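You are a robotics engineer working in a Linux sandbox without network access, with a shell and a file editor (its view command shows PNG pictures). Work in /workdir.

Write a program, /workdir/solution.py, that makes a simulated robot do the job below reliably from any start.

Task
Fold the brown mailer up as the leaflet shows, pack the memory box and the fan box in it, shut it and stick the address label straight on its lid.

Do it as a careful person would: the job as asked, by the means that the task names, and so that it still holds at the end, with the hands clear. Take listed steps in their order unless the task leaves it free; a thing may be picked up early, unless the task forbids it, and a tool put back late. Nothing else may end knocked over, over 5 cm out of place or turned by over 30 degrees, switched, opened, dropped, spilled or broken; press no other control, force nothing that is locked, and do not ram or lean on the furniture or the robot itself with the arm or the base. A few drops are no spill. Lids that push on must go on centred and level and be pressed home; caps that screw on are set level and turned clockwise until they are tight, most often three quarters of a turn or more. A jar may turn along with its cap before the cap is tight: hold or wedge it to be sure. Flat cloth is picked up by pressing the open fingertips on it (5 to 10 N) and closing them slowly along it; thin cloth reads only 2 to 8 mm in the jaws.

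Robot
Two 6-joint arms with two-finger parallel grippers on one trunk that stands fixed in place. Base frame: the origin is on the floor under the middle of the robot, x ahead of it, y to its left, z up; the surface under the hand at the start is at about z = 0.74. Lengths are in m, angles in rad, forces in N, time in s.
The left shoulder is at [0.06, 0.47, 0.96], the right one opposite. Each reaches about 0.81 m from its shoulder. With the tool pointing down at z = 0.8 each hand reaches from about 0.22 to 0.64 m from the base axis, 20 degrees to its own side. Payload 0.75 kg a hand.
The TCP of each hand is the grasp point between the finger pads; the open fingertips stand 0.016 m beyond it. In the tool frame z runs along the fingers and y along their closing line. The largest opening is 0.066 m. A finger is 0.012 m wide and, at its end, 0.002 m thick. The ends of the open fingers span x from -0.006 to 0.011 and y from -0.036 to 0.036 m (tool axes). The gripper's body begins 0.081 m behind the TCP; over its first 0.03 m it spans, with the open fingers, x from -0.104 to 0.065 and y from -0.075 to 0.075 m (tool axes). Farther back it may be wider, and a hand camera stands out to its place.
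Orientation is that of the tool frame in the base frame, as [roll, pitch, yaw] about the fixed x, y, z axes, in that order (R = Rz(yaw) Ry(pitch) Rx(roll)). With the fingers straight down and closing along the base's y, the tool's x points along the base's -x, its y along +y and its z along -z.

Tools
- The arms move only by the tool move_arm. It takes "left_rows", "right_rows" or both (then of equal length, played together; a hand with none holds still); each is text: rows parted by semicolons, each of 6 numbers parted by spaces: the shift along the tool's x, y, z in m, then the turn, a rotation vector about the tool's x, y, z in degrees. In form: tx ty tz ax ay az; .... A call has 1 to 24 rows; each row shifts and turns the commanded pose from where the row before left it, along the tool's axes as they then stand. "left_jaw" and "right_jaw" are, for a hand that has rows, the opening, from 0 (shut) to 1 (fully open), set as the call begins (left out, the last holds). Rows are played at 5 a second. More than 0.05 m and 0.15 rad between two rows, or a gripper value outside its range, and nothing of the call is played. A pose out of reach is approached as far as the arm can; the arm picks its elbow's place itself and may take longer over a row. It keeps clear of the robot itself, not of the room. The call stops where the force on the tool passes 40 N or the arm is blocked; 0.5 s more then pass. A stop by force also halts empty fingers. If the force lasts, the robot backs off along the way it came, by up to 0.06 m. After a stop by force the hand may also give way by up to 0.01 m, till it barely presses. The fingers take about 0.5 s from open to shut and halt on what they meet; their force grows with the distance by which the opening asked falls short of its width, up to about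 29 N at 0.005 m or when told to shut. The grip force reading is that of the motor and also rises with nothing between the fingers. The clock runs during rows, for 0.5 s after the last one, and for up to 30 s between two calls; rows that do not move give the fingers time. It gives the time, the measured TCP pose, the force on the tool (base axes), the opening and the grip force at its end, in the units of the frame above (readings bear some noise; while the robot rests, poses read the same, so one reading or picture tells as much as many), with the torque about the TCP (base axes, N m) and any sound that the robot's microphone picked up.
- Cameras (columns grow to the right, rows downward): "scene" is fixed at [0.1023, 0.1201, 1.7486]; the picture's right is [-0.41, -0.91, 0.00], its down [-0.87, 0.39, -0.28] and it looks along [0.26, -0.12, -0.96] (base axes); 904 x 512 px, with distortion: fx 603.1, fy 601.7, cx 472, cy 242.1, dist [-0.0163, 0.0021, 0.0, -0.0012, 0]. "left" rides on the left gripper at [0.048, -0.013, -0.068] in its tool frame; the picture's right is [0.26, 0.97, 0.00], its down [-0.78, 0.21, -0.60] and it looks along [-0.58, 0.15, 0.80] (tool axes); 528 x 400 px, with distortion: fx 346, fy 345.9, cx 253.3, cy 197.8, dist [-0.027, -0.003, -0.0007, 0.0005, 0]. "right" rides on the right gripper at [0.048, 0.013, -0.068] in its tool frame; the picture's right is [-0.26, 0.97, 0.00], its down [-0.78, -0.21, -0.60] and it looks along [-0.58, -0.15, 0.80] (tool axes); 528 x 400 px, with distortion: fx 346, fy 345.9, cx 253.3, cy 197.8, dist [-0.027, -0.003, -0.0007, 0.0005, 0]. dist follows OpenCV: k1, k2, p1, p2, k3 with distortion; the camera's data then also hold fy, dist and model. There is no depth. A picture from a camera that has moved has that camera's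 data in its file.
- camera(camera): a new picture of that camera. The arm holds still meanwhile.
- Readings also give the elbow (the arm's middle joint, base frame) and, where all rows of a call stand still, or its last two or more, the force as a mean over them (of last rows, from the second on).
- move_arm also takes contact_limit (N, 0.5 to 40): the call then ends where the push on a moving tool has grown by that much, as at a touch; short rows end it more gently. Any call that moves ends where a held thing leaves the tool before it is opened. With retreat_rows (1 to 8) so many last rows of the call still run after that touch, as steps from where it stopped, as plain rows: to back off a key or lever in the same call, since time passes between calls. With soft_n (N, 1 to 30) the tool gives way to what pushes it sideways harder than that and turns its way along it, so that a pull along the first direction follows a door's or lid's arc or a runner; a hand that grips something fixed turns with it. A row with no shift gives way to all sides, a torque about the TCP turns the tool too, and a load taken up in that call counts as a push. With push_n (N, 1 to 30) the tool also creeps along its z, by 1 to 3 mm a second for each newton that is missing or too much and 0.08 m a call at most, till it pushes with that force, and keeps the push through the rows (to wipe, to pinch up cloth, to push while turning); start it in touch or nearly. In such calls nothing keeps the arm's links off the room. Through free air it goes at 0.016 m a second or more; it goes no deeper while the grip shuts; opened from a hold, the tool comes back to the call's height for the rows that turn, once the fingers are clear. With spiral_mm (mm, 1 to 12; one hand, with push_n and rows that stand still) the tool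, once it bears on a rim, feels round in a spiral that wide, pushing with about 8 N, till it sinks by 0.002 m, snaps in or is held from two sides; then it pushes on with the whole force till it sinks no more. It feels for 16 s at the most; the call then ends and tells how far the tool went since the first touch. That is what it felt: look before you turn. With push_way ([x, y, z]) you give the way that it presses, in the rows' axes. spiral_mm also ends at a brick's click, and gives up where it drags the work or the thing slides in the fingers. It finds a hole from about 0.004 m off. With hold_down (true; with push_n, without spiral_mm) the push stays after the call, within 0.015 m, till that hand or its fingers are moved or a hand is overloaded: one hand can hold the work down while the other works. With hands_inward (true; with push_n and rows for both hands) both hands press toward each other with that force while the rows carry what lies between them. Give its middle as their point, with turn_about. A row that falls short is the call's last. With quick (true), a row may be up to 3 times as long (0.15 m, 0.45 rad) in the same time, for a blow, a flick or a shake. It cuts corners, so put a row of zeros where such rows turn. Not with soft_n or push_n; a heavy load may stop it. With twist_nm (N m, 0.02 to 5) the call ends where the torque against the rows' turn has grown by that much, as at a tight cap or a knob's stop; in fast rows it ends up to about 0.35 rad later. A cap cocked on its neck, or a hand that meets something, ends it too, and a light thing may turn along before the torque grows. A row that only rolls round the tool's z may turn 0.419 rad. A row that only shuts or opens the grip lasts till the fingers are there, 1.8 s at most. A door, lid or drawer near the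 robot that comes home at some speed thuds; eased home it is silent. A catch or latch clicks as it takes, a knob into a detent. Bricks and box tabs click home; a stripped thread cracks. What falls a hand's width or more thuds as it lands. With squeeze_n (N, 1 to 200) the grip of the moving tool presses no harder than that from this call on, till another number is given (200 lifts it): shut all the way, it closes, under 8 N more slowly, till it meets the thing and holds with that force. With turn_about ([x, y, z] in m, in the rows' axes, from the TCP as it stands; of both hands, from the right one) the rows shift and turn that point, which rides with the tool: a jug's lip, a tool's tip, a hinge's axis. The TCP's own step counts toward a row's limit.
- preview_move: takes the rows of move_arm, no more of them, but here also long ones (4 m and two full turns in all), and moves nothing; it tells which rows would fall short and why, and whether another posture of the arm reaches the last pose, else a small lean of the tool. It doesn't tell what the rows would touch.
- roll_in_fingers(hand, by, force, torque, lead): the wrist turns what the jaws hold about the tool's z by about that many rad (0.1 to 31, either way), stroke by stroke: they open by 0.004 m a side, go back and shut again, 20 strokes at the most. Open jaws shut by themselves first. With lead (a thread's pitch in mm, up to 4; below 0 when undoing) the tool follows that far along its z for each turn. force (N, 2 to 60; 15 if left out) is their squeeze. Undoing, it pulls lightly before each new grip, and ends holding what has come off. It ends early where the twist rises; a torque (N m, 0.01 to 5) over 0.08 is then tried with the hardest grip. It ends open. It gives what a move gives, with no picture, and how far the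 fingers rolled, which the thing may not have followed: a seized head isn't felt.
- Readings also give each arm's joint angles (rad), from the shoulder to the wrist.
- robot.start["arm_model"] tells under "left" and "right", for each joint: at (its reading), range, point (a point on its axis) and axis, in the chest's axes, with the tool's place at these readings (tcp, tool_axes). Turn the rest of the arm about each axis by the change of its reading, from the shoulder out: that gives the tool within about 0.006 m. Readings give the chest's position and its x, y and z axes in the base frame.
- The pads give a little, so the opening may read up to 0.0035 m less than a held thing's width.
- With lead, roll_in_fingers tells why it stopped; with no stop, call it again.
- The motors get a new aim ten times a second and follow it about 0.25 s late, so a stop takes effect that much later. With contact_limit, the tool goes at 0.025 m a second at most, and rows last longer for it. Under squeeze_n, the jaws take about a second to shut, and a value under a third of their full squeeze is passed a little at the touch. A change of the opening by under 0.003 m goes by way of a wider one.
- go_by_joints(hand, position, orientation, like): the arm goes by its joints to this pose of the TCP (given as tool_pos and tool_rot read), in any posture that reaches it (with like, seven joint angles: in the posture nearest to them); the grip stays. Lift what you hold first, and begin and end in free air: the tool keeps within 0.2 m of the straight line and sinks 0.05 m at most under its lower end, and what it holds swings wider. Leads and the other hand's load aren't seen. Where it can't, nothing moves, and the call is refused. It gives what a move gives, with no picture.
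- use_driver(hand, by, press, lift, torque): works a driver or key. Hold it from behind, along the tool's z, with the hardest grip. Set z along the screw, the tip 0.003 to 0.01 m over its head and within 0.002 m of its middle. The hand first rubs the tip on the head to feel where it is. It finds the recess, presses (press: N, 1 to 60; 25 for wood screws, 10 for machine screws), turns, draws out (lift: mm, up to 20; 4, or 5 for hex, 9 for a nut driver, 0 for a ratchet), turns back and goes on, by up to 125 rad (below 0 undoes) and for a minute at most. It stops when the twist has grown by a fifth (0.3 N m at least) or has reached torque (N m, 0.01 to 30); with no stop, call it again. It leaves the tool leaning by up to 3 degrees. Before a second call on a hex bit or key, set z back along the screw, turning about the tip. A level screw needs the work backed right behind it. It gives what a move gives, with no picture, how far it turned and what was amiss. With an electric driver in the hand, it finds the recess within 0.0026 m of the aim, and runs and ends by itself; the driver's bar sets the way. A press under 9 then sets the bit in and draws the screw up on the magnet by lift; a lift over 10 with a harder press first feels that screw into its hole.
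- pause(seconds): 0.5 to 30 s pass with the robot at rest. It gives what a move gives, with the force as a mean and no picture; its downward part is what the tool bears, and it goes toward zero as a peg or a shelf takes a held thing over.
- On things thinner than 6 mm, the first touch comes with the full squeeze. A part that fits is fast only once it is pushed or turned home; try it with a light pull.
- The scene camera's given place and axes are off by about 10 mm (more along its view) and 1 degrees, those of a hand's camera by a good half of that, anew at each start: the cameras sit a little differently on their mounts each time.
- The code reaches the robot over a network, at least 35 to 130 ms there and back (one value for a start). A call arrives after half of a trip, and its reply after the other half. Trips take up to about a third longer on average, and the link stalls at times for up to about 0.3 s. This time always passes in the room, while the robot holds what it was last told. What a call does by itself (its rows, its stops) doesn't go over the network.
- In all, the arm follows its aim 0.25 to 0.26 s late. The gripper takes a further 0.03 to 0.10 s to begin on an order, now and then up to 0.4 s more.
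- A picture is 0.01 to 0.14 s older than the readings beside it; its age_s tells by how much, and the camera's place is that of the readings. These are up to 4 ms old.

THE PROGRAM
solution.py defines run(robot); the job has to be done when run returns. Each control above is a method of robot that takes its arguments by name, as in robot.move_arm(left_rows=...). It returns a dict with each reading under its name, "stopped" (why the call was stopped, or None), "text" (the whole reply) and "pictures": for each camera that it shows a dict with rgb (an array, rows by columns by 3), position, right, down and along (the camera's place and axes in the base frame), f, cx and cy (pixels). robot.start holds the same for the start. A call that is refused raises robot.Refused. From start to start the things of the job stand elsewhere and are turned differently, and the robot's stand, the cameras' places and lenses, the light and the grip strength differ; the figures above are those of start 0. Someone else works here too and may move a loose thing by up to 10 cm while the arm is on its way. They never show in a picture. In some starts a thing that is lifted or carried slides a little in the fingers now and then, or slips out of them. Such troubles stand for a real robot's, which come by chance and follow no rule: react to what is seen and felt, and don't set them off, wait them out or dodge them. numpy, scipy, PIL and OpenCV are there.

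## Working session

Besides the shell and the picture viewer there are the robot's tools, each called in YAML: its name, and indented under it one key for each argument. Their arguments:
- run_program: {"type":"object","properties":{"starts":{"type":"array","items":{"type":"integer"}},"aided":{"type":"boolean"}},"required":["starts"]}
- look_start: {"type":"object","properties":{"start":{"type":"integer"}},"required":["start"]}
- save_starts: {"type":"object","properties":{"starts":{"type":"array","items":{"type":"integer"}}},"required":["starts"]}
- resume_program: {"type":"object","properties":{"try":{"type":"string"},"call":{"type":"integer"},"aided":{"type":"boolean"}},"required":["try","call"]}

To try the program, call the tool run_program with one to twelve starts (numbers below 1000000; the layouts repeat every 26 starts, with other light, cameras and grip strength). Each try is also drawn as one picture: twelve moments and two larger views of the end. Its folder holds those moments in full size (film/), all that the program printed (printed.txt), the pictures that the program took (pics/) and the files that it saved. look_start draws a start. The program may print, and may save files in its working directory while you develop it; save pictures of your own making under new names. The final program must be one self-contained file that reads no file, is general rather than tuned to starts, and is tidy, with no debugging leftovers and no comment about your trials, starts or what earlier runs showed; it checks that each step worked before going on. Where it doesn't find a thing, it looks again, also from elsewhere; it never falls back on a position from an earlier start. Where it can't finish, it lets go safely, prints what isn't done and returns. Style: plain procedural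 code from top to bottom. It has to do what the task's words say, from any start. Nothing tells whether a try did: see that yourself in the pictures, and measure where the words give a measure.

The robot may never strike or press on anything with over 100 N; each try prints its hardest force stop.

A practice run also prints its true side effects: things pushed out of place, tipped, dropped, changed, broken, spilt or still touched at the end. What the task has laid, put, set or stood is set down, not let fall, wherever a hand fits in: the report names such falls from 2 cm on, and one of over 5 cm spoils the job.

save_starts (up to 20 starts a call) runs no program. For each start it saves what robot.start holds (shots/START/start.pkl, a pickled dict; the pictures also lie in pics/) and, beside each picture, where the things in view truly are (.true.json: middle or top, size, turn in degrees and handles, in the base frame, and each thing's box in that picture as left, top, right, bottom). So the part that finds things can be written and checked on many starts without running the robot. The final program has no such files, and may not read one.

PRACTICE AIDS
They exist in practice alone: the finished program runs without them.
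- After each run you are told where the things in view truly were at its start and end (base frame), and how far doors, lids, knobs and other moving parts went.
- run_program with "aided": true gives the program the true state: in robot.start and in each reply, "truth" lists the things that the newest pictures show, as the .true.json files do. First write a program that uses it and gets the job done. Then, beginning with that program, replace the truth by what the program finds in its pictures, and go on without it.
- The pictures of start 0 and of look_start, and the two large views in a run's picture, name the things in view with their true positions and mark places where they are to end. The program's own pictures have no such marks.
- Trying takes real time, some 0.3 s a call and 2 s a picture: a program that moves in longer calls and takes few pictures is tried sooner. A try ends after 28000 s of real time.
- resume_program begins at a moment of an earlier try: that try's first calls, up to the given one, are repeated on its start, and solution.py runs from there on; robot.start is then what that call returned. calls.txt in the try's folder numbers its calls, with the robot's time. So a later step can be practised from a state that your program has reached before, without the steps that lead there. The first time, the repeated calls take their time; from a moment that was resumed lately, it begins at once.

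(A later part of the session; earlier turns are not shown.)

```bash
cd /workdir/dev; cat part_1model.py part_2travel.py
```

```text
# ---------------------------------------------------------------- the mailer

def both_halves(half):
    return half + [(-u, v) for u, v in half[::-1]]


# Each panel: the panel it hangs on, a point of its crease, the way it leads out, its outline on the flat blank.
PANELS = {
    'floor': (None, (0, 0), 0, both_halves([(93.3, -56.5), (93.3, 56.5)])),
    'front': ('floor', (0, -56.5), -90,
              both_halves([(3, -114.3), (8.3, -117.8), (10.8, -124.5), (90, -124.5), (90, -56.5)])),
    'back': ('floor', (0, 56.5), 90, both_halves([(90, 56.5), (90, 124.7)])),
    'lid': ('back', (0, 124.7), 90, both_halves([(82, 124.7), (82, 234)])),
    'tuck': ('lid', (0, 234), 90,
             both_halves([(77.2, 234), (77.2, 277), (75.7, 284), (71.5, 290.5), (65, 294.8), (58, 296.3)]))}
for side, sign in SIDE.items():
    ear = [(90, 59.5), (139.5, 59.5), (142.5, 62.5), (142.5, 106.4), (118, 120.6), (90, 122.5)]
    for name, parent, outline in (
            ('front ear', 'front', [(u, -v) for u, v in ear[::-1]]),
            ('back ear', 'back', ear),
            ('outer', 'floor', [(93.3, -58), (161.3, -58), (161.3, 58), (93.3, 58)]),
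            ('top', side + ' outer', [(161.3, -54), (168.1, -53.7), (168.1, 53.7), (161.3, 54)]),
            ('inner', side + ' top', [(168.1, -53.7), (234, -50.8), (234, 50.8), (168.1, 53.7)]),
            ('wing', 'lid', [(82, 127), (92, 128.6), (102, 133), (112.1, 140.4), (122.1, 150.4), (133.5, 164),
                             (141.5, 175), (141.5, 207.3), (82, 228.4)])):
        PANELS[side + ' ' + name] = (parent, (sign * outline[0][0], 0), 90 - 90 * sign,
                                     [(sign * u, v) for u, v in outline[::sign]])
SLABS = {name: solid(outline, 0, 3) for name, (*_, outline) in PANELS.items()}
FLAT = dict.fromkeys(PANELS, 0.)


@lru_cache(maxsize=999)
def crease(name, angle):
    _, point, out, _ = PANELS[name]
    return turn((sin(out), -cos(out), 0), angle, (*point, 1.5))


def panel(angles, name):
    """Takes points of the flat blank to where they lie in the mailer's frame with the creases at these angles."""
    parent = PANELS[name][0]
    return np.eye(4) if parent is None else panel(angles, parent) @ crease(name, angles[name])


def bite(u, v, toward, hand_up):
    """A hand that holds the flat blank at (u, v) between its pads, pointing toward a heading; hand_up is 1 or -1."""
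    z, y = np.array([cos(toward), sin(toward), 0]), hand_up * UP
    return make((u, v, 1.5), np.column_stack([np.cross(y, z), y, z]))


def folding(name, hold, first, *later):
    """The poses of a hand that holds a panel while the creases go through these angles."""
    poses = [panel(first, name) @ hold]
    for change in later:
        n = int(sum(abs(angle - first[key]) for key, angle in change.items()) / 5.5) + 1
        for i in range(1, n + 1):
            angles = {**first, **{key: first[key] + (angle - first[key]) * i / n for key, angle in change.items()}}
            poses.append(panel(angles, name) @ hold)
        first = angles
    return poses


mailer = {'pose': np.eye(4)}
creases = dict(FLAT)


def placed(name):
    return mailer['pose'] @ panel(creases, name)


# ---------------------------------------------------------------- keeping clear

def skin(*spans):
    grid = np.stack(np.meshgrid(*[np.linspace(a, b, (b - a) // 17 + 2) for a, b in spans]), -1).reshape(-1, 3)
    return grid[np.any([np.isin(grid[:, i], span) for i, span in enumerate(spans)], axis=0)]


FINGER = np.array([(a * (5.2 + 0.34 * d), b * (2.3 + 0.26 * d), -d)
                   for d in np.linspace(0, 77, 8) for a in (-1, 0, 1) for b in (0, 1)])
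HOUSING = np.vstack([skin((-18, 12), (-75, 75), (-127, -98)), skin((25, 62), (-31, 31), (-117, -83)),
                     skin((-119, -30), (-25, 25), (-157, -112)), skin((-33, 27), (-40, 40), (-240, -127))])
TUBE = solid(oblong(-22, 22, -25, 25), *range(-300, 1, 20))
PLATFORM_EDGE, PLATFORM_TOP = 175, 93


def arm_points(hand, q, gap):
    T = true_pose(hand, q)
    finger = FINGER + (0, gap / 2, 0)
    wrist = apply(T, (0, 0, -HAND - TIP[2, 3]))
    fore = about_z(SIDE[hand] * q[0]) @ about_y(q[1] + q[2])
    return np.vstack([apply(T, np.vstack([finger, finger * (1, -1, 1), HOUSING, arm[hand]['load']])), wrist + TUBE @ fore.T])


def hull(points):
    return np.unique(ConvexHull(points).equations.round(5), axis=0)


def outside(points, planes):
    """How far points lie outside a convex body."""
    return (planes[:, :3] @ points.T + planes[:, 3:]).max(0)


BODIES = {name: hull(slab) for name, slab in SLABS.items()}

# Until the leaflet is found, the hands keep out of all the room where it can stand; left of the table they stay high.
obstacles = {'leaflet': hull(np.r_[solid(oblong(460, 900, -420, 200), 0), solid(oblong(595, 900, -420, 200), 270)]),
             'beyond': hull(solid(oblong(380, 900, 600, 900), 0, 120))}


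def off_own_arm(hand, q, points):
    """How far a hand stays from its arm's base and upper link."""
    points = points[:-len(TUBE)] - SHOULDER[hand]
    link = (about_z(SIDE[hand] * q[0]) @ about_y(q[1]))[:, 2]
    return min(np.linalg.norm(points - np.outer(np.clip(points @ link, 0, 300), link), axis=1).min() - 60,
               np.linalg.norm(np.maximum(points, (-np.inf, -np.inf, 0)), axis=1).min() - 95)


def clearances(hand, joints, gap=66):
    """The room that is left between an arm at these joint angles and each thing around it."""
    shapes = [arm_points(hand, q, gap) for q in joints]
    points = np.vstack(shapes)
    other = cKDTree(arm_points(OTHER[hand], arm[OTHER[hand]]['q'], 66))
    room = {'table': points[:, 2].min(),
            'platform': np.hypot(np.maximum(points[:, 0] - PLATFORM_EDGE, 0),
                                 np.maximum(points[:, 2] - PLATFORM_TOP, 0)).min() - 12,
            'own arm': min(off_own_arm(hand, q, shape) for q, shape in zip(joints, shapes)),
            'other arm': other.query(points[::3], distance_upper_bound=70)[0].min() - 35}
    points = points[points[:, 2] < max(300, room['table'] + 1)]
    for name, planes in obstacles.items():
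        room[name] = outside(points, planes).min()
    for name, planes in BODIES.items():
        room[name] = outside(points, planes @ inv(placed(name))).min() + 1.5
    return room


def ease(hand, poses, gap=66, touched=()):
    """The least of all margins, in degrees or mm, with which a hand goes through these poses."""
    joints = follow(hand, poses, posture(hand, *poses))
    if slack(joints) < 0:
        return slack(joints) - 100
    rooms = clearances(hand, joints, gap)
    return min(slack(joints), 3 * rooms.pop('table') + 25, *(rooms[name] for name in rooms if name not in touched))


def span(first, last):
    return np.abs((last - first) * [4, 4, 3, 2, 2, 1]).max()


def squared(waypoints):
    """The same way, but the wrist bends through straight while the other joints stand still."""
    way = [waypoints[0]]
    for a, b in zip(waypoints, waypoints[1:]):
        if a[4] * b[4] < 0:
            straight = a + (b - a) * a[4] / (a[4] - b[4])
            way += [straight + np.eye(6)[4] * 0.2 * np.sign(q[4]) for q in (a, b)]
        if span(a, b) > 1e-3 or len(way) == 1:
            way.append(b)
    return way


def clear_way(hand, waypoints, margin):
    waypoints = squared(waypoints)
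    joints = np.vstack([np.linspace(a, b, int(span(a, b) / 0.1) + 2) for a, b in zip(waypoints, waypoints[1:])])
    return allowed(joints) and all(room >= margin[name] for part in (joints[::4], joints)
                                   for name, room in clearances(hand, part).items())


def ways_out(hand, q):
    """Chains of joint angles that lead from a pose back along the fingers, then up and toward the shoulder."""
    chains = []
    for back in (0, 70):
        P = true_pose(hand, q) @ shift(0, 0, -back)
        for height, draw in [(0, 0)] + [(h, d) for h in (70, 130, 200, 280, 340) for d in (0, 0.2, 0.4)]:
            if draw or height == 0 or height > P[2, 3]:
                over = make(draw * (SHOULDER[hand] - P[:3, 3]) * (1, 1, 0) + max(0, height - P[2, 3]) * UP) @ P
                chain = np.clip(follow(hand, [P, over], q), LOW + 0.05, HIGH - 0.05)
                if chain[:, 2].min() > min(q[2] - 0.03, 1):
                    chains.append([q, *chain])
    return chains


def find_way(hand, start, goal, wanted=18):
    margin = {name: min(wanted, room - 3) for name, room in clearances(hand, [start, goal]).items()}
    chains = ways_out(hand, start), ways_out(hand, goal)
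    is_clear = lru_cache(maxsize=None)(lambda end, i: clear_way(hand, chains[end][i], margin))
    ways = sorted(((a + b[::-1], i, j) for i, a in enumerate(chains[0]) for j, b in enumerate(chains[1])),
                  key=lambda way: sum(map(span, way[0], way[0][1:])))
    open_ways = []
    for way, i, j in ways:
        if is_clear(0, i) and is_clear(1, j):
            open_ways.append(way)
            if (len(open_ways) < 60 or len(open_ways) % 7 == 0) and clear_way(hand, way[2:4], margin):
                return way
    for way in open_ways[::5]:
        for lean in (-0.3, -0.7):
            high = [np.r_[q[0], lean, 1.7, q[3:]] for q in way[2:4]]
            if clear_way(hand, [way[2], *high, way[3]], margin):
                return way[:3] + high + way[3:]
    if wanted > 6:
        return find_way(hand, start, goal, 6)
    raise Failed('the %s hand finds no free way' % hand)


def travel(hand, T, jaw=None, ahead=()):
    """Brings a hand through free air to a pose, over or around what stands in the way."""
    if not arm[hand]['exact']:
        reset(hand)
    goal = posture(hand, T, *ahead)
    for _ in range(3):
        way = squared(find_way(hand, arm[hand]['q'], goal))
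        play({hand: np.array(way[1:])}, None if jaw is None else {hand: jaw}, {hand: 0 * UP})
        if span(arm[hand]['q'], goal) < 0.1:
            return
    raise Failed('the %s wrist does not turn over' % hand)


PARKED = {L: tool((320, 500, 230), 180), R: tool((310, -360, 200), 200)}


def park(hand):
    if span(arm[hand]['q'], posture(hand, PARKED[hand])) > 0.2:
        travel(hand, PARKED[hand])


def back_off(hand):
    """Lets go, and draws the fingers back as far as the arm allows."""
    arm[hand]['load'] = np.zeros((0, 3))
    for _ in range(2):
        with suppress(Failed):
            arm[hand]['q'] = np.clip(arm[hand]['q'], LOW + 0.02, HIGH - 0.02)
            move(hand, aim(hand), aim(hand), jaw=width(hand) + 18, press=0 * UP, squeeze_n=200)
            ways = [above(behind(aim(hand), back), up) for back, up in ((70, 10), (40, 30), (10, 50))]
            move(hand, max(ways, key=lambda T: min(ease(hand, [T], 66, PANELS), 3)), step=12)
            return
```

```bash
cd /workdir/dev; cat part_6erect.py
```

```text
# ---------------------------------------------------------------- holding and moving the mailer

ON_FLAP, ON_LEFT_WALL, ON_RIGHT_WALL, BY_RIGHT_WALL = (203, -5, 6), (-80, -5, 74), (81, -8, 74), (88, -10, 75)
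RIGHT_OUT, TIPPING, PACKING = spot(385, 270, 68), spot(400, 280, 105), spot(375, 235, -97)


def lies_at(place):
    return apart(mailer['pose'], place) < 18 and askew(mailer['pose'], place) < 8


def slope(name):
    return np.degrees(np.arccos(np.clip(panel(creases, name)[2, 2], -1, 1)))


def let_up():
    if now.pop('holding', False):
        move(R, above(aim(R), 25), step=8, press=0 * UP)


def stand_back():
    let_up()
    park(R)


def hold_down(point):
    """The right hand presses on the flat flap or lays its fingers across a finished wall."""
    p = apply(mailer['pose'], point)
    way = heading(p - SHOULDER[R] if point == ON_FLAP else -point[0] * mailer['pose'][:, 0])
    T = tool(p, way + 180, 45 if point == ON_FLAP else 69, way)
    if now.get('holding') != point or apart(aim(R), T) > (20 if point == ON_FLAP else 5):
        let_up()
        if clearances(R, [posture(R, T)])['other arm'] < 20 and width(L) > 10:
            park(L)
        travel(R, above(T, 30), {ON_FLAP: 66, ON_LEFT_WALL: 50}.get(point, 60))
        now['holding'] = point
        move(R, T, step=8)
    if not arm[R]['press'].any():
        bear(R, 18)
        tell('held', [R])


def carry(*places):
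    hold = inv(mailer['pose']) @ aim(L)
    try:
        move(L, *[T @ hold for T in through([mailer['pose'], *places], 12, 4)])
    finally:
        mailer['pose'] = level(aim(L) @ inv(hold))


def drag(place):
    T, way = mailer['pose'] @ tool((0, 40, 3), -90), (place - mailer['pose'])[:3, 3]
    travel(L, above(T, 20), 66)
    move(L, T, step=6)
    bear(L, 14)
    move(L, T, press=7 * unit(way) - 14 * UP)
    move(L, make(way) @ T, step=8)
    bear(L, 0)
    move(L, above(aim(L), 40))
    mailer['pose'] = place


def carry_by_front(hand_up, *places):
    stand_back()
    hold = mailer['pose'] @ crease('front', 86) @ bite(-35, -95, 90, hand_up)
    travel(L, behind(hold, 55), 56)
    move(L, hold, step=15)
    grip(L, 0)
    carry(*places)
    grip(L, 20)
    move(L, behind(aim(L), 60))


def take_left_wall():
    stand_back()
    hold = mailer['pose'] @ tool((-90, -8, 45), 90, 10, 90)
    travel(L, behind(hold, 45), 30)
    move(L, hold, step=12)
    if grip(L, 0) < 4:
        raise Failed('the side wall is not in the hand')


def leave_left_wall():
    grip(L, 26)
    move(L, behind(aim(L), 50))


def turn_right_side_out():
    while not lies_at(RIGHT_OUT):
        with attempt('floor'):
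            take_left_wall()
            yaw = heading(mailer['pose'][:, 0]) % 360
            places = [mailer['pose'], *[spot(440, 350, via) for via in (210, 150) if via < yaw], RIGHT_OUT]
            carry(*[above(T, 4) for T in places], RIGHT_OUT)
            leave_left_wall()


def turn_for_packing():
    while not lies_at(PACKING):
        with attempt('floor'):
            yaw = heading(mailer['pose'][:, 0]) % 360
            if yaw < 215:
                carry_by_front(-1, *[spot(390, 340, via) for via in (110, 215) if via > yaw], PACKING)
            else:
                take_left_wall()
                carry(PACKING)
                leave_left_wall()


# ---------------------------------------------------------------- the front and back walls

# For the flaps that are raised from flat: a point of the free edge, its distance from the crease, the hand's roll.
FLAPS = {'front': ((-35, -124.5, 0), 68, 180), 'left inner': ((-234, 0, 0), 67, -90)}


def pinch(name, gap, tilt, angle=0):
    edge, length, roll = FLAPS[name]
    out = np.array([cos(PANELS[name][2]), sin(PANELS[name][2]), 0])
    return (make(gap * out) @ turn(np.cross(out, UP), angle, edge - length * out + 1.5 * UP)
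            @ turn(np.cross(out, UP), tilt, edge) @ tool(edge - 33 * out, roll))


def start_flap(name):
    """Raises a flat flap: one finger bears on it by the crease while the other clamps its free edge."""
    M = mailer['pose']
    inward = -M[:3, :3] @ (cos(PANELS[name][2]), sin(PANELS[name][2]), 0)
    beside, set_on = M @ pinch(name, 5, -6), M @ pinch(name, -2, -2.2)
    travel(L, above(beside, 30), 66)
    move(L, above(beside, 6), step=10)
    move(L, above(beside, -0.7), step=3)
    settle(L, above(M @ pinch(name, -2, -6), -0.3), 1.2, (1, 1, 0))
    tell('slid' + tips(L), [L])
    move(L, set_on, angle=2, press=2 * inward - 3 * UP)
    move(L, set_on, set_on, press=5 * inward - 22 * UP)
    tell('pressed' + tips(L), [L])
    grip(L, 50, squeeze_n=9)
    tell('pinched' + tips(L), [L])
    move(L, *[M @ pinch(name, -2, -2.2, a) for a in np.linspace(3, 55, 9)], press=-10 * UP)
    tell('raised', [L])
    wait(3)
    move(L, aim(L), aim(L), jaw=66, squeeze_n=200, press=0 * UP)
    move(L, behind(aim(L), 35))
    creases[name] = 24


def catching(name, first, twist):
    """The poses and gaps with which closing jaws draw a half-raised flap up into line with the hand."""
    _, _, roll = FLAPS[name]
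    edge, length, tilt = ((-35, -124.5, 0), 68, 25) if name == 'front' else ((-234, -15, 0), 69, 35)
    way = PANELS[name][2]
    out, depth, poses, gaps = np.array([cos(way), sin(way), 0]), 19 / cos(tilt), [], []
    for angle in np.linspace(first, 90 - tilt, 8):
        lip = apply(turn(np.cross(out, UP), angle, edge - length * out + 1.5 * UP), edge)
        gaps.append((depth * cos(tilt + angle) + 3) / sin(tilt + angle))
        poses.append(tool(lip, roll, tilt, way + 180) @ shift(0, sin(way - roll) * gaps[-1] / 2, depth)
                     @ turn((0, 1, 0), twist))
    return poses, gaps


def catch(name, twist=-28, ahead=()):
    poses, gaps = catching(name, max(slope(name), 20), twist)
    poses = [mailer['pose'] @ T for T in poses]
    travel(L, above(behind(poses[0], 35), 10), gaps[0] + 18, ahead)
    move(L, behind(poses[0], 30), poses[0], step=10)
    move(L, *poses, jaw=0)
    tell('caught', [L])


def flat_place(x):
    """A place for the flat blank at which the left hand has just room at the table's end."""
    return spot(x, min(things['table'][1, 3] + 218, 355), -90)


def left_out():
    y = min(things['table'][1, 3] + 186, 290)
    return spot(412, y, heading((412, y, 0) - SHOULDER[L]) - 90)


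def front_course(place, twist):
    """The poses of the hand that catches the front wall at a place, sets it upright and carries the blank by it."""
    first, *_, caught = catching('front', 20, twist)[0]
    upright = crease('front', 25) @ caught
    stops = [place @ T for T in (above(behind(first, 35), 10), first, caught, upright)]
    return stops[:1] + through([*stops, flat_place(410) @ upright], 60, 7) + [flat_place(410) @ crease('front', 58) @ upright]


def front_twist(place):
    """The margin with which the front wall can be caught, and the twist that keeps the wrist off straight meanwhile."""
    return max((min(ease(L, front_course(place, twist), 45, [*PANELS, *BOXES, 'other arm']), 12) - 0.25 * abs(twist), twist)
               for twist in (0, 8, -8, 15, -15))


def starting_place():
    """Where the left hand can best get at the front flap, with the least dragging."""
    def worth(place):
        poses = [place @ pinch('front', 0, 0, angle) for angle in (0, 28, 55)]
        room = outside(apply(place, BLANK), obstacles['leaflet']).min() - 12 * (place is not M)
        margin = min(ease(L, poses, 66, [*PANELS, *BOXES, 'other arm']), room)
        return min(margin, front_twist(place)[0] if margin > 0 else -50) - 0.04 * apart(place, M) - 2 * (place is not M)

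    M = mailer['pose']
    others = [spot(x, flat_place(x)[1, 3] + y, heading(M[:, 0])) for x in range(390, 480, 20) for y in range(-60, 61, 30)]
    return max([M, *others], key=worth)


def blank_route(first, last):
    """Straight, shifting first or turning first, whichever keeps the blank off the leaflet."""
    def room(route):
        points = np.vstack([apply(T, BLANK) for T in through([first, *route], 20, 6)])
        return round(min(outside(points, obstacles['leaflet']).min(), 25))

    return max([last], [make(last[:3, 3], first[:3, :3]), last], [make(first[:3, 3], last[:3, :3]), last], key=room)


def make_room():
    """Lays a box aside if the blank would push it, or if the folded tray would bar the way to it."""
    first = starting_place()
    legs = [([mailer['pose'], first], {}),
            ([first, *blank_route(first, flat_place(410)), flat_place(380)], {'front': 90}),
            ([flat_place(380), left_out()], {'front': 90, 'back': 90})]
    swept = cKDTree(np.vstack([apply(T @ panel({**FLAT, **angles}, name), RIMS[name][0][::3])
                               for stops, angles in legs for T in through(stops, 15, 4) for name in PANELS]))

    def suits(name, pose, margin):
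        return (swept.query(apply(pose, SHAPES[name]))[0].min() > margin
                and (grasps(R, name, pose, TILTS, SLANTS) or grasps(L, name, pose, (0,), SLANTS[:1])))

    for name in sorted(BOXES, key=lambda name: things[name][1, 3]):
        while not suits(name, things[name], 15):
            hands = (L, R) if things[name][1, 3] > 40 else (R, L)
            with attempt():
                if not any(shift_box(hand, name, lambda place: suits(name, place, 22)) for hand in hands):
                    break
    park(R)


def crease_front():
    def swing(first, last, count):
        move(L, *[mailer['pose'] @ crease('front', angle) @ hold for angle in np.linspace(first, last, count)])

    _, twist = front_twist(mailer['pose'])
    catch('front', twist, front_course(mailer['pose'], twist))
    hold = inv(mailer['pose'] @ crease('front', 65)) @ aim(L)
    swing(70, 90, 5)
    carry(*blank_route(mailer['pose'], flat_place(410)))
    swing(95, 151, 12)
    tell('crease', [L])
    wait(9)
    swing(143, 87, 11)
    grip(L, 20)
    move(L, behind(aim(L), 45))
    creases.update({'front': 86, 'left front ear': -7, 'right front ear': -7})


def fold_front():
    while creases['front'] < 72:
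        with attempt('front'):
            if creases['front'] > 12:
                crease_front()
            elif (place := starting_place()) is mailer['pose']:
                start_flap('front')
            else:
                drag(place)


def start_back():
    """Tips the floor up by the left flap, so that the table folds the back wall."""
    stand_back()
    catch('left inner')
    place = flat_place(380)
    carry(place)
    hold = inv(place) @ aim(L)
    path = [above(place @ crease('back', -angle) @ hold, 3) for angle in np.linspace(0, 76, 14)]
    move(L, *path)
    tell('pitched', [L])
    wait(6)
    move(L, *path[::-1], place @ hold)
    creases.update({'back': 40, 'left inner': 30})
    hold_down(ON_FLAP)
    grip(L, 24)
    move(L, behind(aim(L), 50))


def crease_back():
    """The shut fingers push the lid over by its wing, then bear on the back wall itself."""
    def by_wing(angle):
        steep = max(104.5, angle)
        edge = apply(panel({**creases, 'back': angle}, 'left wing'), (-116, 216.5, 0))
        return mailer['pose'] @ tool(edge + (0, 2.3 - 20 * cos(steep), -20 * sin(steep)), 0, 18, 0)

    def on(u, v, angle):
        return mailer['pose'] @ tool(apply(crease('back', angle), (u, v, 0)) + (0, 2.3, 0), 0, 18, 0)

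    hold_down(ON_FLAP)
    first = make(12 * mailer['pose'][:3, 1]) @ by_wing(creases['back'])
    travel(L, above(first, 40), 0)
    move(L, first, *[by_wing(angle) for angle in np.linspace(creases['back'], 142, 20)])
    move(L, on(-70, 175, 142), on(-50, 117, 143), step=12)
    move(L, on(-50, 117, 147), step=2, press=-3 * UP)
    tell('back', [L, R])
    wait(10)
    move(L, on(-50, 117, 140), step=3, press=0 * UP)
    move(L, on(-70, 175, 140), by_wing(140), step=20)
    move(L, *[by_wing(angle) for angle in np.linspace(135, 72, 10)])
    creases.update({'back': 88, 'left back ear': -18, 'right back ear': -18})
    move(L, behind(aim(L), 50))


def fold_back():
    while creases['back'] < 72:
        with attempt('back', 'left inner'):
            if creases['back'] > 18:
                crease_back()
            elif slope('left inner') > 14:
                start_back()
            else:
                start_flap('left inner')


# ---------------------------------------------------------------- the ears and the side walls

# For each ear: the point that is pushed, and the hand's tilt, heading and roll at each of
# the SWING angles, such that only the fingertips touch the card.
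SWING = (-28, 18, 62, 105, 146)
PUSHES = {
    'left front ear': ((-133, -74), (36, 39, 41, 43, 48), (72, 58, 40, 20, 0), (235, 222, 207, 192, 176)),
    'left back ear': ((-133, 74), (43, 45, 43, 42, 41), (-56, -35, -10, 8, 24), (150, 160, 172, 187, 200)),
    'right front ear': ((133, -74), (22, 36, 40, 40, 48), (125, 162, 165, 165, 178), (60, 60, 60, 60, 70)),
    'right back ear': ((133, 74), (50, 50, 50, 48, 41), (225, 210, 180, 150, 123), (160, 138, 102, 82, 80))}


def push_round(name):
    """Pushes an ear so far past square that it springs back to square."""
    def at(angle):
        tip = apply(panel({**creases, 'front': 90, 'back': 90, name: angle}, name), (*point, -4))
        tilt, toward, roll = (np.interp(angle, SWING, values) for values in turns)
        return mailer['pose'] @ tool(tip, roll, tilt, toward)

    point, *turns = PUSHES[name]
    path = [at(angle) for angle in np.linspace(creases[name] - 14, 149, 20)]
    travel(L, behind(path[0], 60), 0, path)
    move(L, *path, step=15)
    tell(name, [L])
    wait(8)
    move(L, *[at(angle) for angle in np.linspace(149, 68, 8)])
    move(L, behind(aim(L), 70))
    creases[name] = 87


def fold_left_ears():
    for name, place in (('left back ear', flat_place(380)), ('left front ear', left_out())):
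        while creases[name] < 72:
            with attempt(name):
                if lies_at(place):
                    hold_down(ON_FLAP)
                    push_round(name)
                else:
                    carry_by_front(1, place)


def nudge_walls():
    """Sets the front and back walls upright, so that their ears lie low enough for the side to roll over them."""
    for wall, first, last in (('back', *[tool((-128, v, 140), 110, 35, 8) for v in (108, 52)]),
                              ('front', *[tool((-60, v, 52), 180) for v in (-98, -61)])):
        first, last = mailer['pose'] @ first, mailer['pose'] @ last
        travel(L, behind(first, 25), 0)
        move(L, first, last, last, step=9)
        move(L, first, behind(first, 25))
        creases[wall] = 88


def side_angles(side, outer, top, inner):
    return {**creases, side + ' outer': outer, side + ' top': top, side + ' inner': inner}


def raise_left_side():
    """Lifts the side by its inner wall, and pulls inward while bending on, so that the crease next to it breaks too."""
    def swing(*stages):
        path = folding('left inner', hold, *[side_angles(L, *stage) for stage in stages])
        move(L, *[mailer['pose'] @ T for T in path])

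    catch('left inner')
    hold = inv(mailer['pose'] @ panel(side_angles(L, 0, 0, 55), 'left inner')) @ aim(L)
    swing((0, 0, 55), (45, 5, 50), (90, 5, 30))
    tell('swung', [L])
    move(L, *[aim(L)] * 6, press=7 * mailer['pose'][:3, 0] - 3 * UP)
    tell('pulled', [L])
    swing((90, 5, 30), (90, 24, 38))
    tell('curled', [L])
    wait(3)
    move(L, *[aim(L)] * 4, press=0 * UP)
    tell('eased', [L])
    wait(3)
    swing((90, 24, 38), (55, 18, 28))
    grip(L, 24)
    move(L, behind(aim(L), 40))
    tell('left', [L])
    creases.update(side_angles(L, 50, 14, 28))


def roll_side(side):
    """Pushes the inner wall over, then down close to its fold; forks the double wall and draws the tabs down."""
    def fork(u, z):
        return mailer['pose'] @ tool((s * u, 0, z), 90, 12, 90)

    def against(*angles):
        steep, depth = max(104.5, sum(angles)), 53 if side == L else 36
        u, _, z = apply(panel(side_angles(side, *angles), side + ' inner'), (s * 234, 0, 0))
        return fork(s * u - depth * cos(steep) + 21.3, z - depth * sin(steep))

    s, (outer, top, inner) = SIDE[side], [creases[side + part] for part in (' outer', ' top', ' inner')]
    travel(L, behind(against(outer - 9, top, inner), 65), 38)
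    move(L, *[against(angle, top, inner) for angle in np.linspace(outer - 9, 90, 10)], step=12)
    move(L, against(90, 18, inner + 5), step=2, press=-2.5 * s * mailer['pose'][:3, 0])
    tell('upright', [L])
    move(L, *[against(90, angle, inner + 15) for angle in np.linspace(20, 85, 9)], press=0 * UP)
    tell('top', [L])
    move(L, fork(77, 54), fork(77, 21), step=4)
    tell('forked', [L])
    now['clicks'] = 0
    move(L, fork(90, 23), step=3, jaw=0)
    for u, squeeze in ((90, 12), (92, 20)):
        grip(L, 0, squeeze_n=200)
        tell('pinched', [L])
        grip(L, 0, squeeze_n=squeeze)
        move(L, fork(u, 13), step=2, press=-14 * UP)
        tell('drawn', [L])
        if now['clicks'] >= 2:
            break
        move(L, aim(L), fork(90, 24), step=4, jaw=15, press=0 * UP)
    move(L, aim(L), aim(L), jaw=45, squeeze_n=200, press=0 * UP)
    move(L, behind(aim(L), 85))
    creases.update(side_angles(side, 90, 90, 90) if now['clicks'] else side_angles(side, 50, 35, 65))


def locked(side):
    """A side wall whose tabs have not caught springs open again."""
    return creases[side + ' outer'] > 80 and creases[side + ' top'] + creases[side + ' inner'] > 150


def fold_left_side():
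    while not locked(L):
        with attempt('left outer', 'left inner'):
            if not lies_at(left_out()):
                carry_by_front(1, left_out())
                continue
            hold_down(ON_FLAP)
            if creases['left outer'] > 35:
                roll_side(L)
            elif slope('left inner') > 14:
                nudge_walls()
                raise_left_side()
            else:
                start_flap('left inner')


def fold_right_ears():
    for name in ('right back ear', 'right front ear'):
        while creases[name] < 72:
            turn_right_side_out()
            with attempt(name):
                hold_down(ON_LEFT_WALL)
                push_round(name)


def tip_over():
    """Stands the tray on its open side, so that the table folds that side's outer wall."""
    take_left_wall()
    carry(TIPPING)
    hold = inv(TIPPING) @ aim(L)
    path = [above(TIPPING @ crease('right outer', -angle) @ hold, 2 + angle / 8) for angle in np.linspace(0, 93, 17)]
    move(L, *path)
    tell('tipped', [L])
    wait(7)
    move(L, *path[::-1], TIPPING @ hold)
    carry(RIGHT_OUT)
    leave_left_wall()
    creases['right outer'] = 42


def fold_right_side():
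    while not locked(R):
        turn_right_side_out()
        with attempt('right outer', 'right inner'):
            if creases['right outer'] > 26:
                hold_down(ON_LEFT_WALL)
                roll_side(R)
            else:
                tip_over()
```

```bash
cd /workdir/dev; cat part_3see.py
```

```text
# ---------------------------------------------------------------- seeing

def project(view, T, points):
    p = apply(T, points)
    return p[:, :2] / np.maximum(p[:, 2:], 8) @ view['lens'][:2, :2] + view['lens'][:2, 2]


def fill(image, pixels, value):
    cv2.fillConvexPoly(image, cv2.convexHull(np.int32(np.rint(16 * pixels))), value, shift=4)


def camera(view, errors=None):
    return true_pose(view['hand'], view['q'], errors) @ mount(view['hand'], errors)


def develop(hand, picture):
    """A picture as warmth (red over blue) and whiteness, both as logarithms, and where no arm hides it."""
    lens = np.array([[picture['f'], 0, picture['cx']], [0, picture['fy'], picture['cy']], [0, 0, 1]])
    rgb = cv2.undistort(np.float32(picture['rgb']), lens, np.array(picture['dist'], float))
    red, _, blue = cv2.split(np.log(cv2.GaussianBlur(rgb, (0, 0), 0.7) + 2))
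    view = {'hand': hand, 'lens': lens, 'colour': np.dstack([red - blue, np.minimum(red, blue)]),
            'q': backward(hand, stated_pose(picture) @ inv(arm[hand]['mount']), read_joints(hand))}
    seen = np.ones(red.shape, np.uint8)
    for sign in (1, -1):
        fill(seen, project(view, inv(mount(hand)), (FINGER + (0, width(hand) / 2, 0)) * (1, sign, 1)), 0)
    other = apply(inv(camera(view)), arm_points(OTHER[hand], read_joints(OTHER[hand]), width(OTHER[hand])))
    for pixel, depth in zip(project(view, np.eye(4), other), other[:, 2]):
        if depth > 30:
            cv2.circle(seen, (int(pixel[0]), int(pixel[1])), int(12 * lens[0, 0] / depth), 0, -1)
    margin = 21 if 'brown' in mailer else 41
    view['seen'] = np.float32(cv2.erode(seen, np.ones((margin, margin), np.uint8)))
    return view


TABLE_HALF = (255, 480)

# How things look from above: the height of their top, the likeness that counts as finding them,
# and patches with their warmth and whiteness over those of the table.
LOOKS = {
    'blank': (3, 0, [(outline, 0.5, 0) for *_, outline in PANELS.values()]),
    'table': (0, 0.35, [(oblong(-255, 255, -480, 480), -0.3, 0.4)]),
    'leaflet': (0, 0.3, [(oblong(-210, 210, 0, 70), 0, 0.4)]),
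    'memory box': (17, 0.45, [(oblong(-70, 70, -10, 23), -1.4, -1.2), (oblong(-70, 70, -23, -10), 0, 0.3),
                              (oblong(-62, 26, 1, 12), -0.7, -0.4)]),
    'fan box': (22, 0.47, [(oblong(-47.5, -35, -26, 26), 1.8, -1.5), (oblong(-35, 47.5, -26, 26), 0.1, 0.6)]),
    'feeder': (75, 0.55, [(oblong(-38, 38, -57, 57), 0, 0.7), (oblong(-26, 26, -46, -24), 0, 0.3)]),
    'label': (0, 0.4, [(oblong(-38, 38, -57, 57), -0.5, 0.7), (oblong(-26, 26, -46, -24), -0.5, 0.3)])}


def contrast(colour, seen):
    def blur(image):
        return cv2.GaussianBlur(image, (0, 0), 2.5)

    seen = np.dstack([seen, seen])
    return np.tanh((colour - blur(colour * seen) / (blur(seen) + 1e-4)) * np.float32([4, 6])) * seen


def match(views, name, near, reach, turns, cell):
    """Slides and turns a thing's look over the views, laid flat around a pose. Gives the likeness and the pose."""
    height, _, patches = LOOKS[name]
    r = int(max(np.hypot(*corner) for outline, *_ in patches for corner in outline) / cell) + 6
    n = r + int(reach / cell)
    drawing = np.zeros((10 * r + 5, 10 * r + 5, 2), np.float32)
    for outline, *colour in patches:
        fill(drawing, 5 * (np.array(outline) / cell + r) + 2, colour)
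    drawing = cv2.resize(drawing, (2 * r + 1,) * 2, interpolation=cv2.INTER_AREA)
    drawing = contrast(drawing, np.ones_like(drawing[..., 0]))
    flat, count = 0, 0
    for view in views:
        warp = view['lens'] @ (inv(camera(view)) @ near @ shift(-n * cell, -n * cell, height))[:3, [0, 1, 3]]
        colour, seen = (cv2.warpPerspective(view[key], warp * (cell, cell, 1), (2 * n + 1,) * 2,
                                            flags=cv2.WARP_INVERSE_MAP + cv2.INTER_LINEAR) for key in ('colour', 'seen'))
        seen = np.float32(seen > 0.99)
        flat, count = flat + contrast(colour, seen), count + seen
    flat /= np.maximum(count, 1)[..., None]
    found = []
    for angle in turns:
        turned = cv2.warpAffine(drawing, cv2.getRotationMatrix2D((r, r), -float(angle), 1), (2 * r + 1,) * 2)
        _, score, _, place = cv2.minMaxLoc(cv2.matchTemplate(flat, turned, cv2.TM_CCORR))
        found.append((score / np.linalg.norm(turned) / np.linalg.norm(drawing), *(np.array(place) + r - n) * cell, angle))
    score, *place = max(found)
    return score, near @ spot(*place)


def search(views, name, near, reach, swing=180):
    score, rough = match(views, name, near, reach, np.arange(-swing, swing + 1, 6), 3)
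    return score, match(views, name, rough, 9, np.arange(-6, 6.1, 0.5), 1)[1]


def rim(outline):
    """Points along a panel's edges, with the way that leads out of it."""
    points = []
    for a, b in zip(solid(outline, 0), np.roll(solid(outline, 0), -1, 0)):
        points += [(a + t * unit(b - a), np.cross(unit(b - a), UP)) for t in np.arange(2, np.linalg.norm(b - a) - 1, 4)]
    return np.array([(p, out) for p, out in points if abs(p[0]) < 233 or not 18 < abs(p[1]) < 41]).transpose(1, 0, 2)


RIMS = {name: rim(outline) for name, (*_, outline) in PANELS.items()}
BLANK = np.vstack([points[::3] for points, _ in RIMS.values()])


def silhouette(view, T, angles):
    mask = np.zeros_like(view['seen'])
    for name in PANELS:
        fill(mask, project(view, T @ panel(angles, name), SLABS[name]), 1)
    return mask


def sample(image, pixels, order=1):
    return map_coordinates(image, [pixels[..., 1], pixels[..., 0]], order=order)


def edges(view, T, angles, reach):
    """Pairs points on the outline of the mailer, at T in the camera's frame, with the strongest edge of card nearby."""
    mask, pairs = silhouette(view, T, angles), []
    steps = np.arange(-reach - 1.5, reach + 1.6, 0.25)
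    view['sought'] = 0
    for name, (points, out) in RIMS.items():
        P = T @ panel(angles, name)
        across = (project(view, P, points + np.cross(UP, out)) - project(view, P, points)) @ [[0, -1], [1, 0]]
        across /= np.linalg.norm(across, axis=1)[:, None] + 1e-9
        across, points = np.r_[across, -across], np.r_[points, points]
        upper = ((project(view, P, points + UP) - project(view, P, points)) * across).sum(1) > 0
        points = points + 3 * UP * upper[:, None]
        pixels = project(view, P, points)[:, None]
        free = ((sample(mask, pixels + across[:, None] * [[2.5], [5]], 0).max(1) == 0)
                & (sample(view['seen'], pixels + across[:, None] * steps[[0, -1], None], 0).min(1) > 0))
        points, across = points[free], across[free]
        lines = pixels[free] + across[:, None] * steps[:, None]
        warmth = sample(view['colour'][..., 0], lines)
        drop = warmth[:, :-12] - warmth[:, 12:] + warmth[:, 3:-9] - warmth[:, 9:-3]
        good = drop.max(1) > 0.2
        pairs.append((name, points[good], across[good], lines[good, 6 + drop[good].argmax(1)]))
        view['sought'] += len(points)
    return pairs


def misfit(view, T, angles, pairs):
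    return np.concatenate([((project(view, T @ panel(angles, name), points) - found) * across).sum(1)
                           for name, points, across, found in pairs])


# ---------------------------------------------------------------- choosing where to look from

dice = np.random.default_rng(0)


def gaze(hand, eye, ray, roll):
    """The hand's pose with its camera at eye and the ray in the part of the picture that the fingers leave free."""
    C = tool(eye, roll, np.degrees(np.arccos(-unit(ray)[2])), heading(ray))
    return C @ turn((1, 0, 0), -8) @ turn((0, 1, 0), 3 * SIDE[hand]) @ inv(mount(hand))


def in_sight(hand, T, points):
    p = apply(inv(T @ mount(hand)), points)
    x, y = (p[:, :2] / np.maximum(p[:, 2:], 1)).T
    return np.mean((np.abs(x) < 0.7) & (np.abs(y) < 0.54) & ((y < -0.22 - 0.25 * SIDE[hand] * x) | (np.abs(x) < 0.27)))


def viewpoints(hand, points, distances, tilt, count):
    """Poses in free air, with their joint angles, from which most of the points can be seen."""
    target, found = (points.min(0) + points.max(0)) / 2, []
    lean, toward = tilt * dice.random(30000) ** 0.6, dice.uniform(0, 360, 30000)
    eyes = target + np.c_[sin(lean) * cos(toward), sin(lean) * sin(toward), cos(lean)] * dice.uniform(*distances, (30000, 1))
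    for eye in eyes[np.linalg.norm(eyes - SHOULDER[hand], axis=1) < 660][:3000]:
        T = gaze(hand, eye, target - eye, dice.uniform(0, 360))
        q = joints_for(hand, T, np.array([0, 0, 1.4, 0, 1.4, 0]))
        if slack(q[None]) > 10 and q[4] > 0.3 and q[2] < 2.55 and T[2, 3] > 120:
            found.append((in_sight(hand, T, points) + 0.2 * dice.random(), T, q))
            if len(found) == 4 * count:
                break
    found.sort(key=lambda entry: -entry[0])
    return list(islice(((T, q) for _, T, q in found if min(clearances(hand, [q]).values()) > 30), count))


def picture(hand):
    wait(0.5)
    return develop(hand, now['robot'].camera(camera=hand)['pictures'][hand])


def view_from(hand, T):
    with suppress(Failed):
        travel(hand, T, 66)
    return picture(hand)


def view_of(hand, points, distances, tilt):
    for lean in (0, 15, 30, 45):
        options = viewpoints(hand, points, np.add(distances, (0, 2 * lean)), tilt + lean, 10)
        if options:
            return view_from(hand, min(options, key=lambda option: span(option[1], arm[hand]['q']))[0])
    raise Failed('the %s hand finds no place to look from' % hand)


# ---------------------------------------------------------------- following the mailer

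BROWN = np.float32([1, 0.15])


def shrunk(view):
    """A view at a third of its size, with how much each pixel speaks for card. Brown beyond the table counts little."""
    card = np.clip((view['colour'] @ BROWN - mailer['brown'] + 0.16) / 0.07, -1, 1) * view['seen']
    card, seen = (cv2.blur(image, (3, 3))[::3, ::3].copy() for image in (card, view['seen']))
    lens, C = view['lens'] / [[3], [3], [1]], inv(things['table']) @ camera(view)
    rays = np.dstack([*np.indices(card.shape)[::-1], np.ones_like(card)]) @ (C[:3, :3] @ np.linalg.inv(lens)).T
    hits = C[:2, 3] + C[2, 3] * rays[..., :2] / np.maximum(-rays[..., 2:], 0.01)
    card[(card > 0) & np.any(np.abs(hits) > TABLE_HALF, axis=2)] *= 0.15
    return {'card': card, 'seen': seen, 'lens': lens, 'inverse': inv(camera(view))}


def swaying():
    """The creases that give at a touch."""
    return ('lid',) if creases['left outer'] > 80 else ('back', 'front')


def state_of(x):
    return mailer['pose'] @ spot(*x[:3]), {name: creases[name] + change for name, change in zip(PANELS, x[3:])}


def changes(loose):
    return np.eye(3 + len(PANELS))[[0, 1, 2] + [3 + list(PANELS).index(name) for name in loose]] * np.r_[
        1, 1, 0.5, np.full(len(PANELS), 1.5)]


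def rough_fit(views, loose, starts):
    """The change of the mailer's place and loose creases with which it covers the most card in the views."""
    views, moves = [shrunk(view) for view in views], changes(dict.fromkeys([*loose, *swaying()]))
    reluctance = np.array([0.3 if name in loose else 4 for name in PANELS])

    @lru_cache(maxsize=None)
    def overlap(*x):
        M, angles = state_of(x)
        return sum(np.vdot(silhouette(view, view['inverse'] @ M, angles), view['card'])
                   for view in views) - reluctance @ np.abs(x[3:])

    def best(options):
        return max(options, key=lambda x: overlap(*x))

    def scan(x):
        for name, change in zip(loose, moves[3:]):
            options = [x + change * k for k in range(-96, 97, 6)]
            x = best([x] + [option for option in options if -30 < state_of(option)[1][name] < 125])
        return x

    def climb(x):
        for step in (24, 12, 6, 3):
            for _ in range(8):
                last = x
                for change in step * moves:
                    x = best([x, x + change, x - change])
                if x is last:
                    break
        return x

    return climb(scan(best([climb(scan(starts[0])), *map(climb, starts)])))


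def track(views, loose, far=False):
    """Fits the mailer to the views; gives the share of its outline that agrees with them, its pose and its angles."""
    starts = [np.zeros(3 + len(PANELS))]
    starts += [np.r_[dice.uniform(-90, 90, 2), yaw, np.zeros(len(PANELS))] for yaw in range(-180, 180, 30) if far]
    x = rough_fit(views, loose, starts)
    spread = np.r_[300, 300, 300, [8 if name in loose else 2 if name in (*swaying(), 'back') else 0.4 for name in PANELS]]
    first, inverses = x, [inv(camera(view)) for view in views]

    def misses(x):
        M, angles = state_of(x)
        return np.concatenate([misfit(view, C @ M, angles, found) for view, C, found in zip(views, inverses, pairs)])

    def residuals(x):
        miss = misses(x)
        return np.r_[miss / (1 + (6 * miss / reach) ** 2) ** 0.25, (x - first) / spread]

    for reach in (9, 7, 5, 3, 2):
        M, angles = state_of(x)
        pairs = [edges(view, C @ M, angles, reach) for view, C in zip(views, inverses)]
        x = least_squares(residuals, x, max_nfev=5).x
    return np.sum(np.abs(misses(x)) < 1.5) / (30 + sum(view['sought'] for view in views)), *state_of(x)


def telling_views(loose):
    """Two poses, well apart, from which changes of the mailer's place and loose creases alter its outline most."""
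    points = np.vstack([apply(placed(name), SLABS[name]) for name in PANELS])
    distance = 150 + 0.45 * np.linalg.norm(np.ptp(points, axis=0))
    options, gains, rays = viewpoints(L, points, (distance - 80, distance + 20), 45, 30), [], []
    if len(options) < 2:
        raise Failed('there is no place to look at the mailer from')
    for T, _ in options:
        masks = [silhouette(mailer['frame'], inv(T @ mount(L)) @ M, angles) * mailer['frame']['seen']
                 for M, angles in map(state_of, [np.zeros(3 + len(PANELS)), *(6 * changes(loose)), *(-40 * changes(loose)[3:])])]
        gains.append(np.array([np.abs(mask - masks[0]).sum() for mask in masks[1:]]))
        rays.append((T @ mount(L))[:3, 2])

    def worth(pair):
        i, j = pair
        way = span(arm[L]['q'], options[i][1]) + span(options[i][1], options[j][1])
        return np.log(gains[i] + gains[j] + 8).sum() + 3 * min(np.linalg.norm(rays[i] - rays[j]), 0.7) - 0.12 * way

    return [options[i][0] for i in max(permutations(range(len(options)), 2), key=worth)]


def look(*loose):
    """Brings the mailer's pose and creases up to date; the loose ones may be anywhere."""
    views = []
    for enough in (0.72, 0.62, 0.52, 0.42):
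        views = views[-2:] + [view_from(L, T) for T in telling_views(loose)]
        agreement, pose, angles = track(views, loose, len(views) > 2)
        if agreement > enough:
            mailer['pose'] = pose
            creases.update({name: angles[name] for name in (*loose, *swaying(), 'back')})
            return
        loose = list(dict.fromkeys([*loose, *swaying()]))
    raise Failed('the mailer is not seen')


@contextmanager
def attempt(*loose):
    """One try at something. If it goes wrong the hands back off. A look then tells what became of the named panels."""
    now['tries'] -= 1
    if now['tries'] < 0:
        raise Failed('it did not work in several tries')
    try:
        yield
    except Failed as trouble:
        print('Trying again:', trouble)
        back_off(L)
        if 'holding' not in now:
            back_off(R)
    if loose:
        look(*[name for name in loose if name != 'floor'])
```

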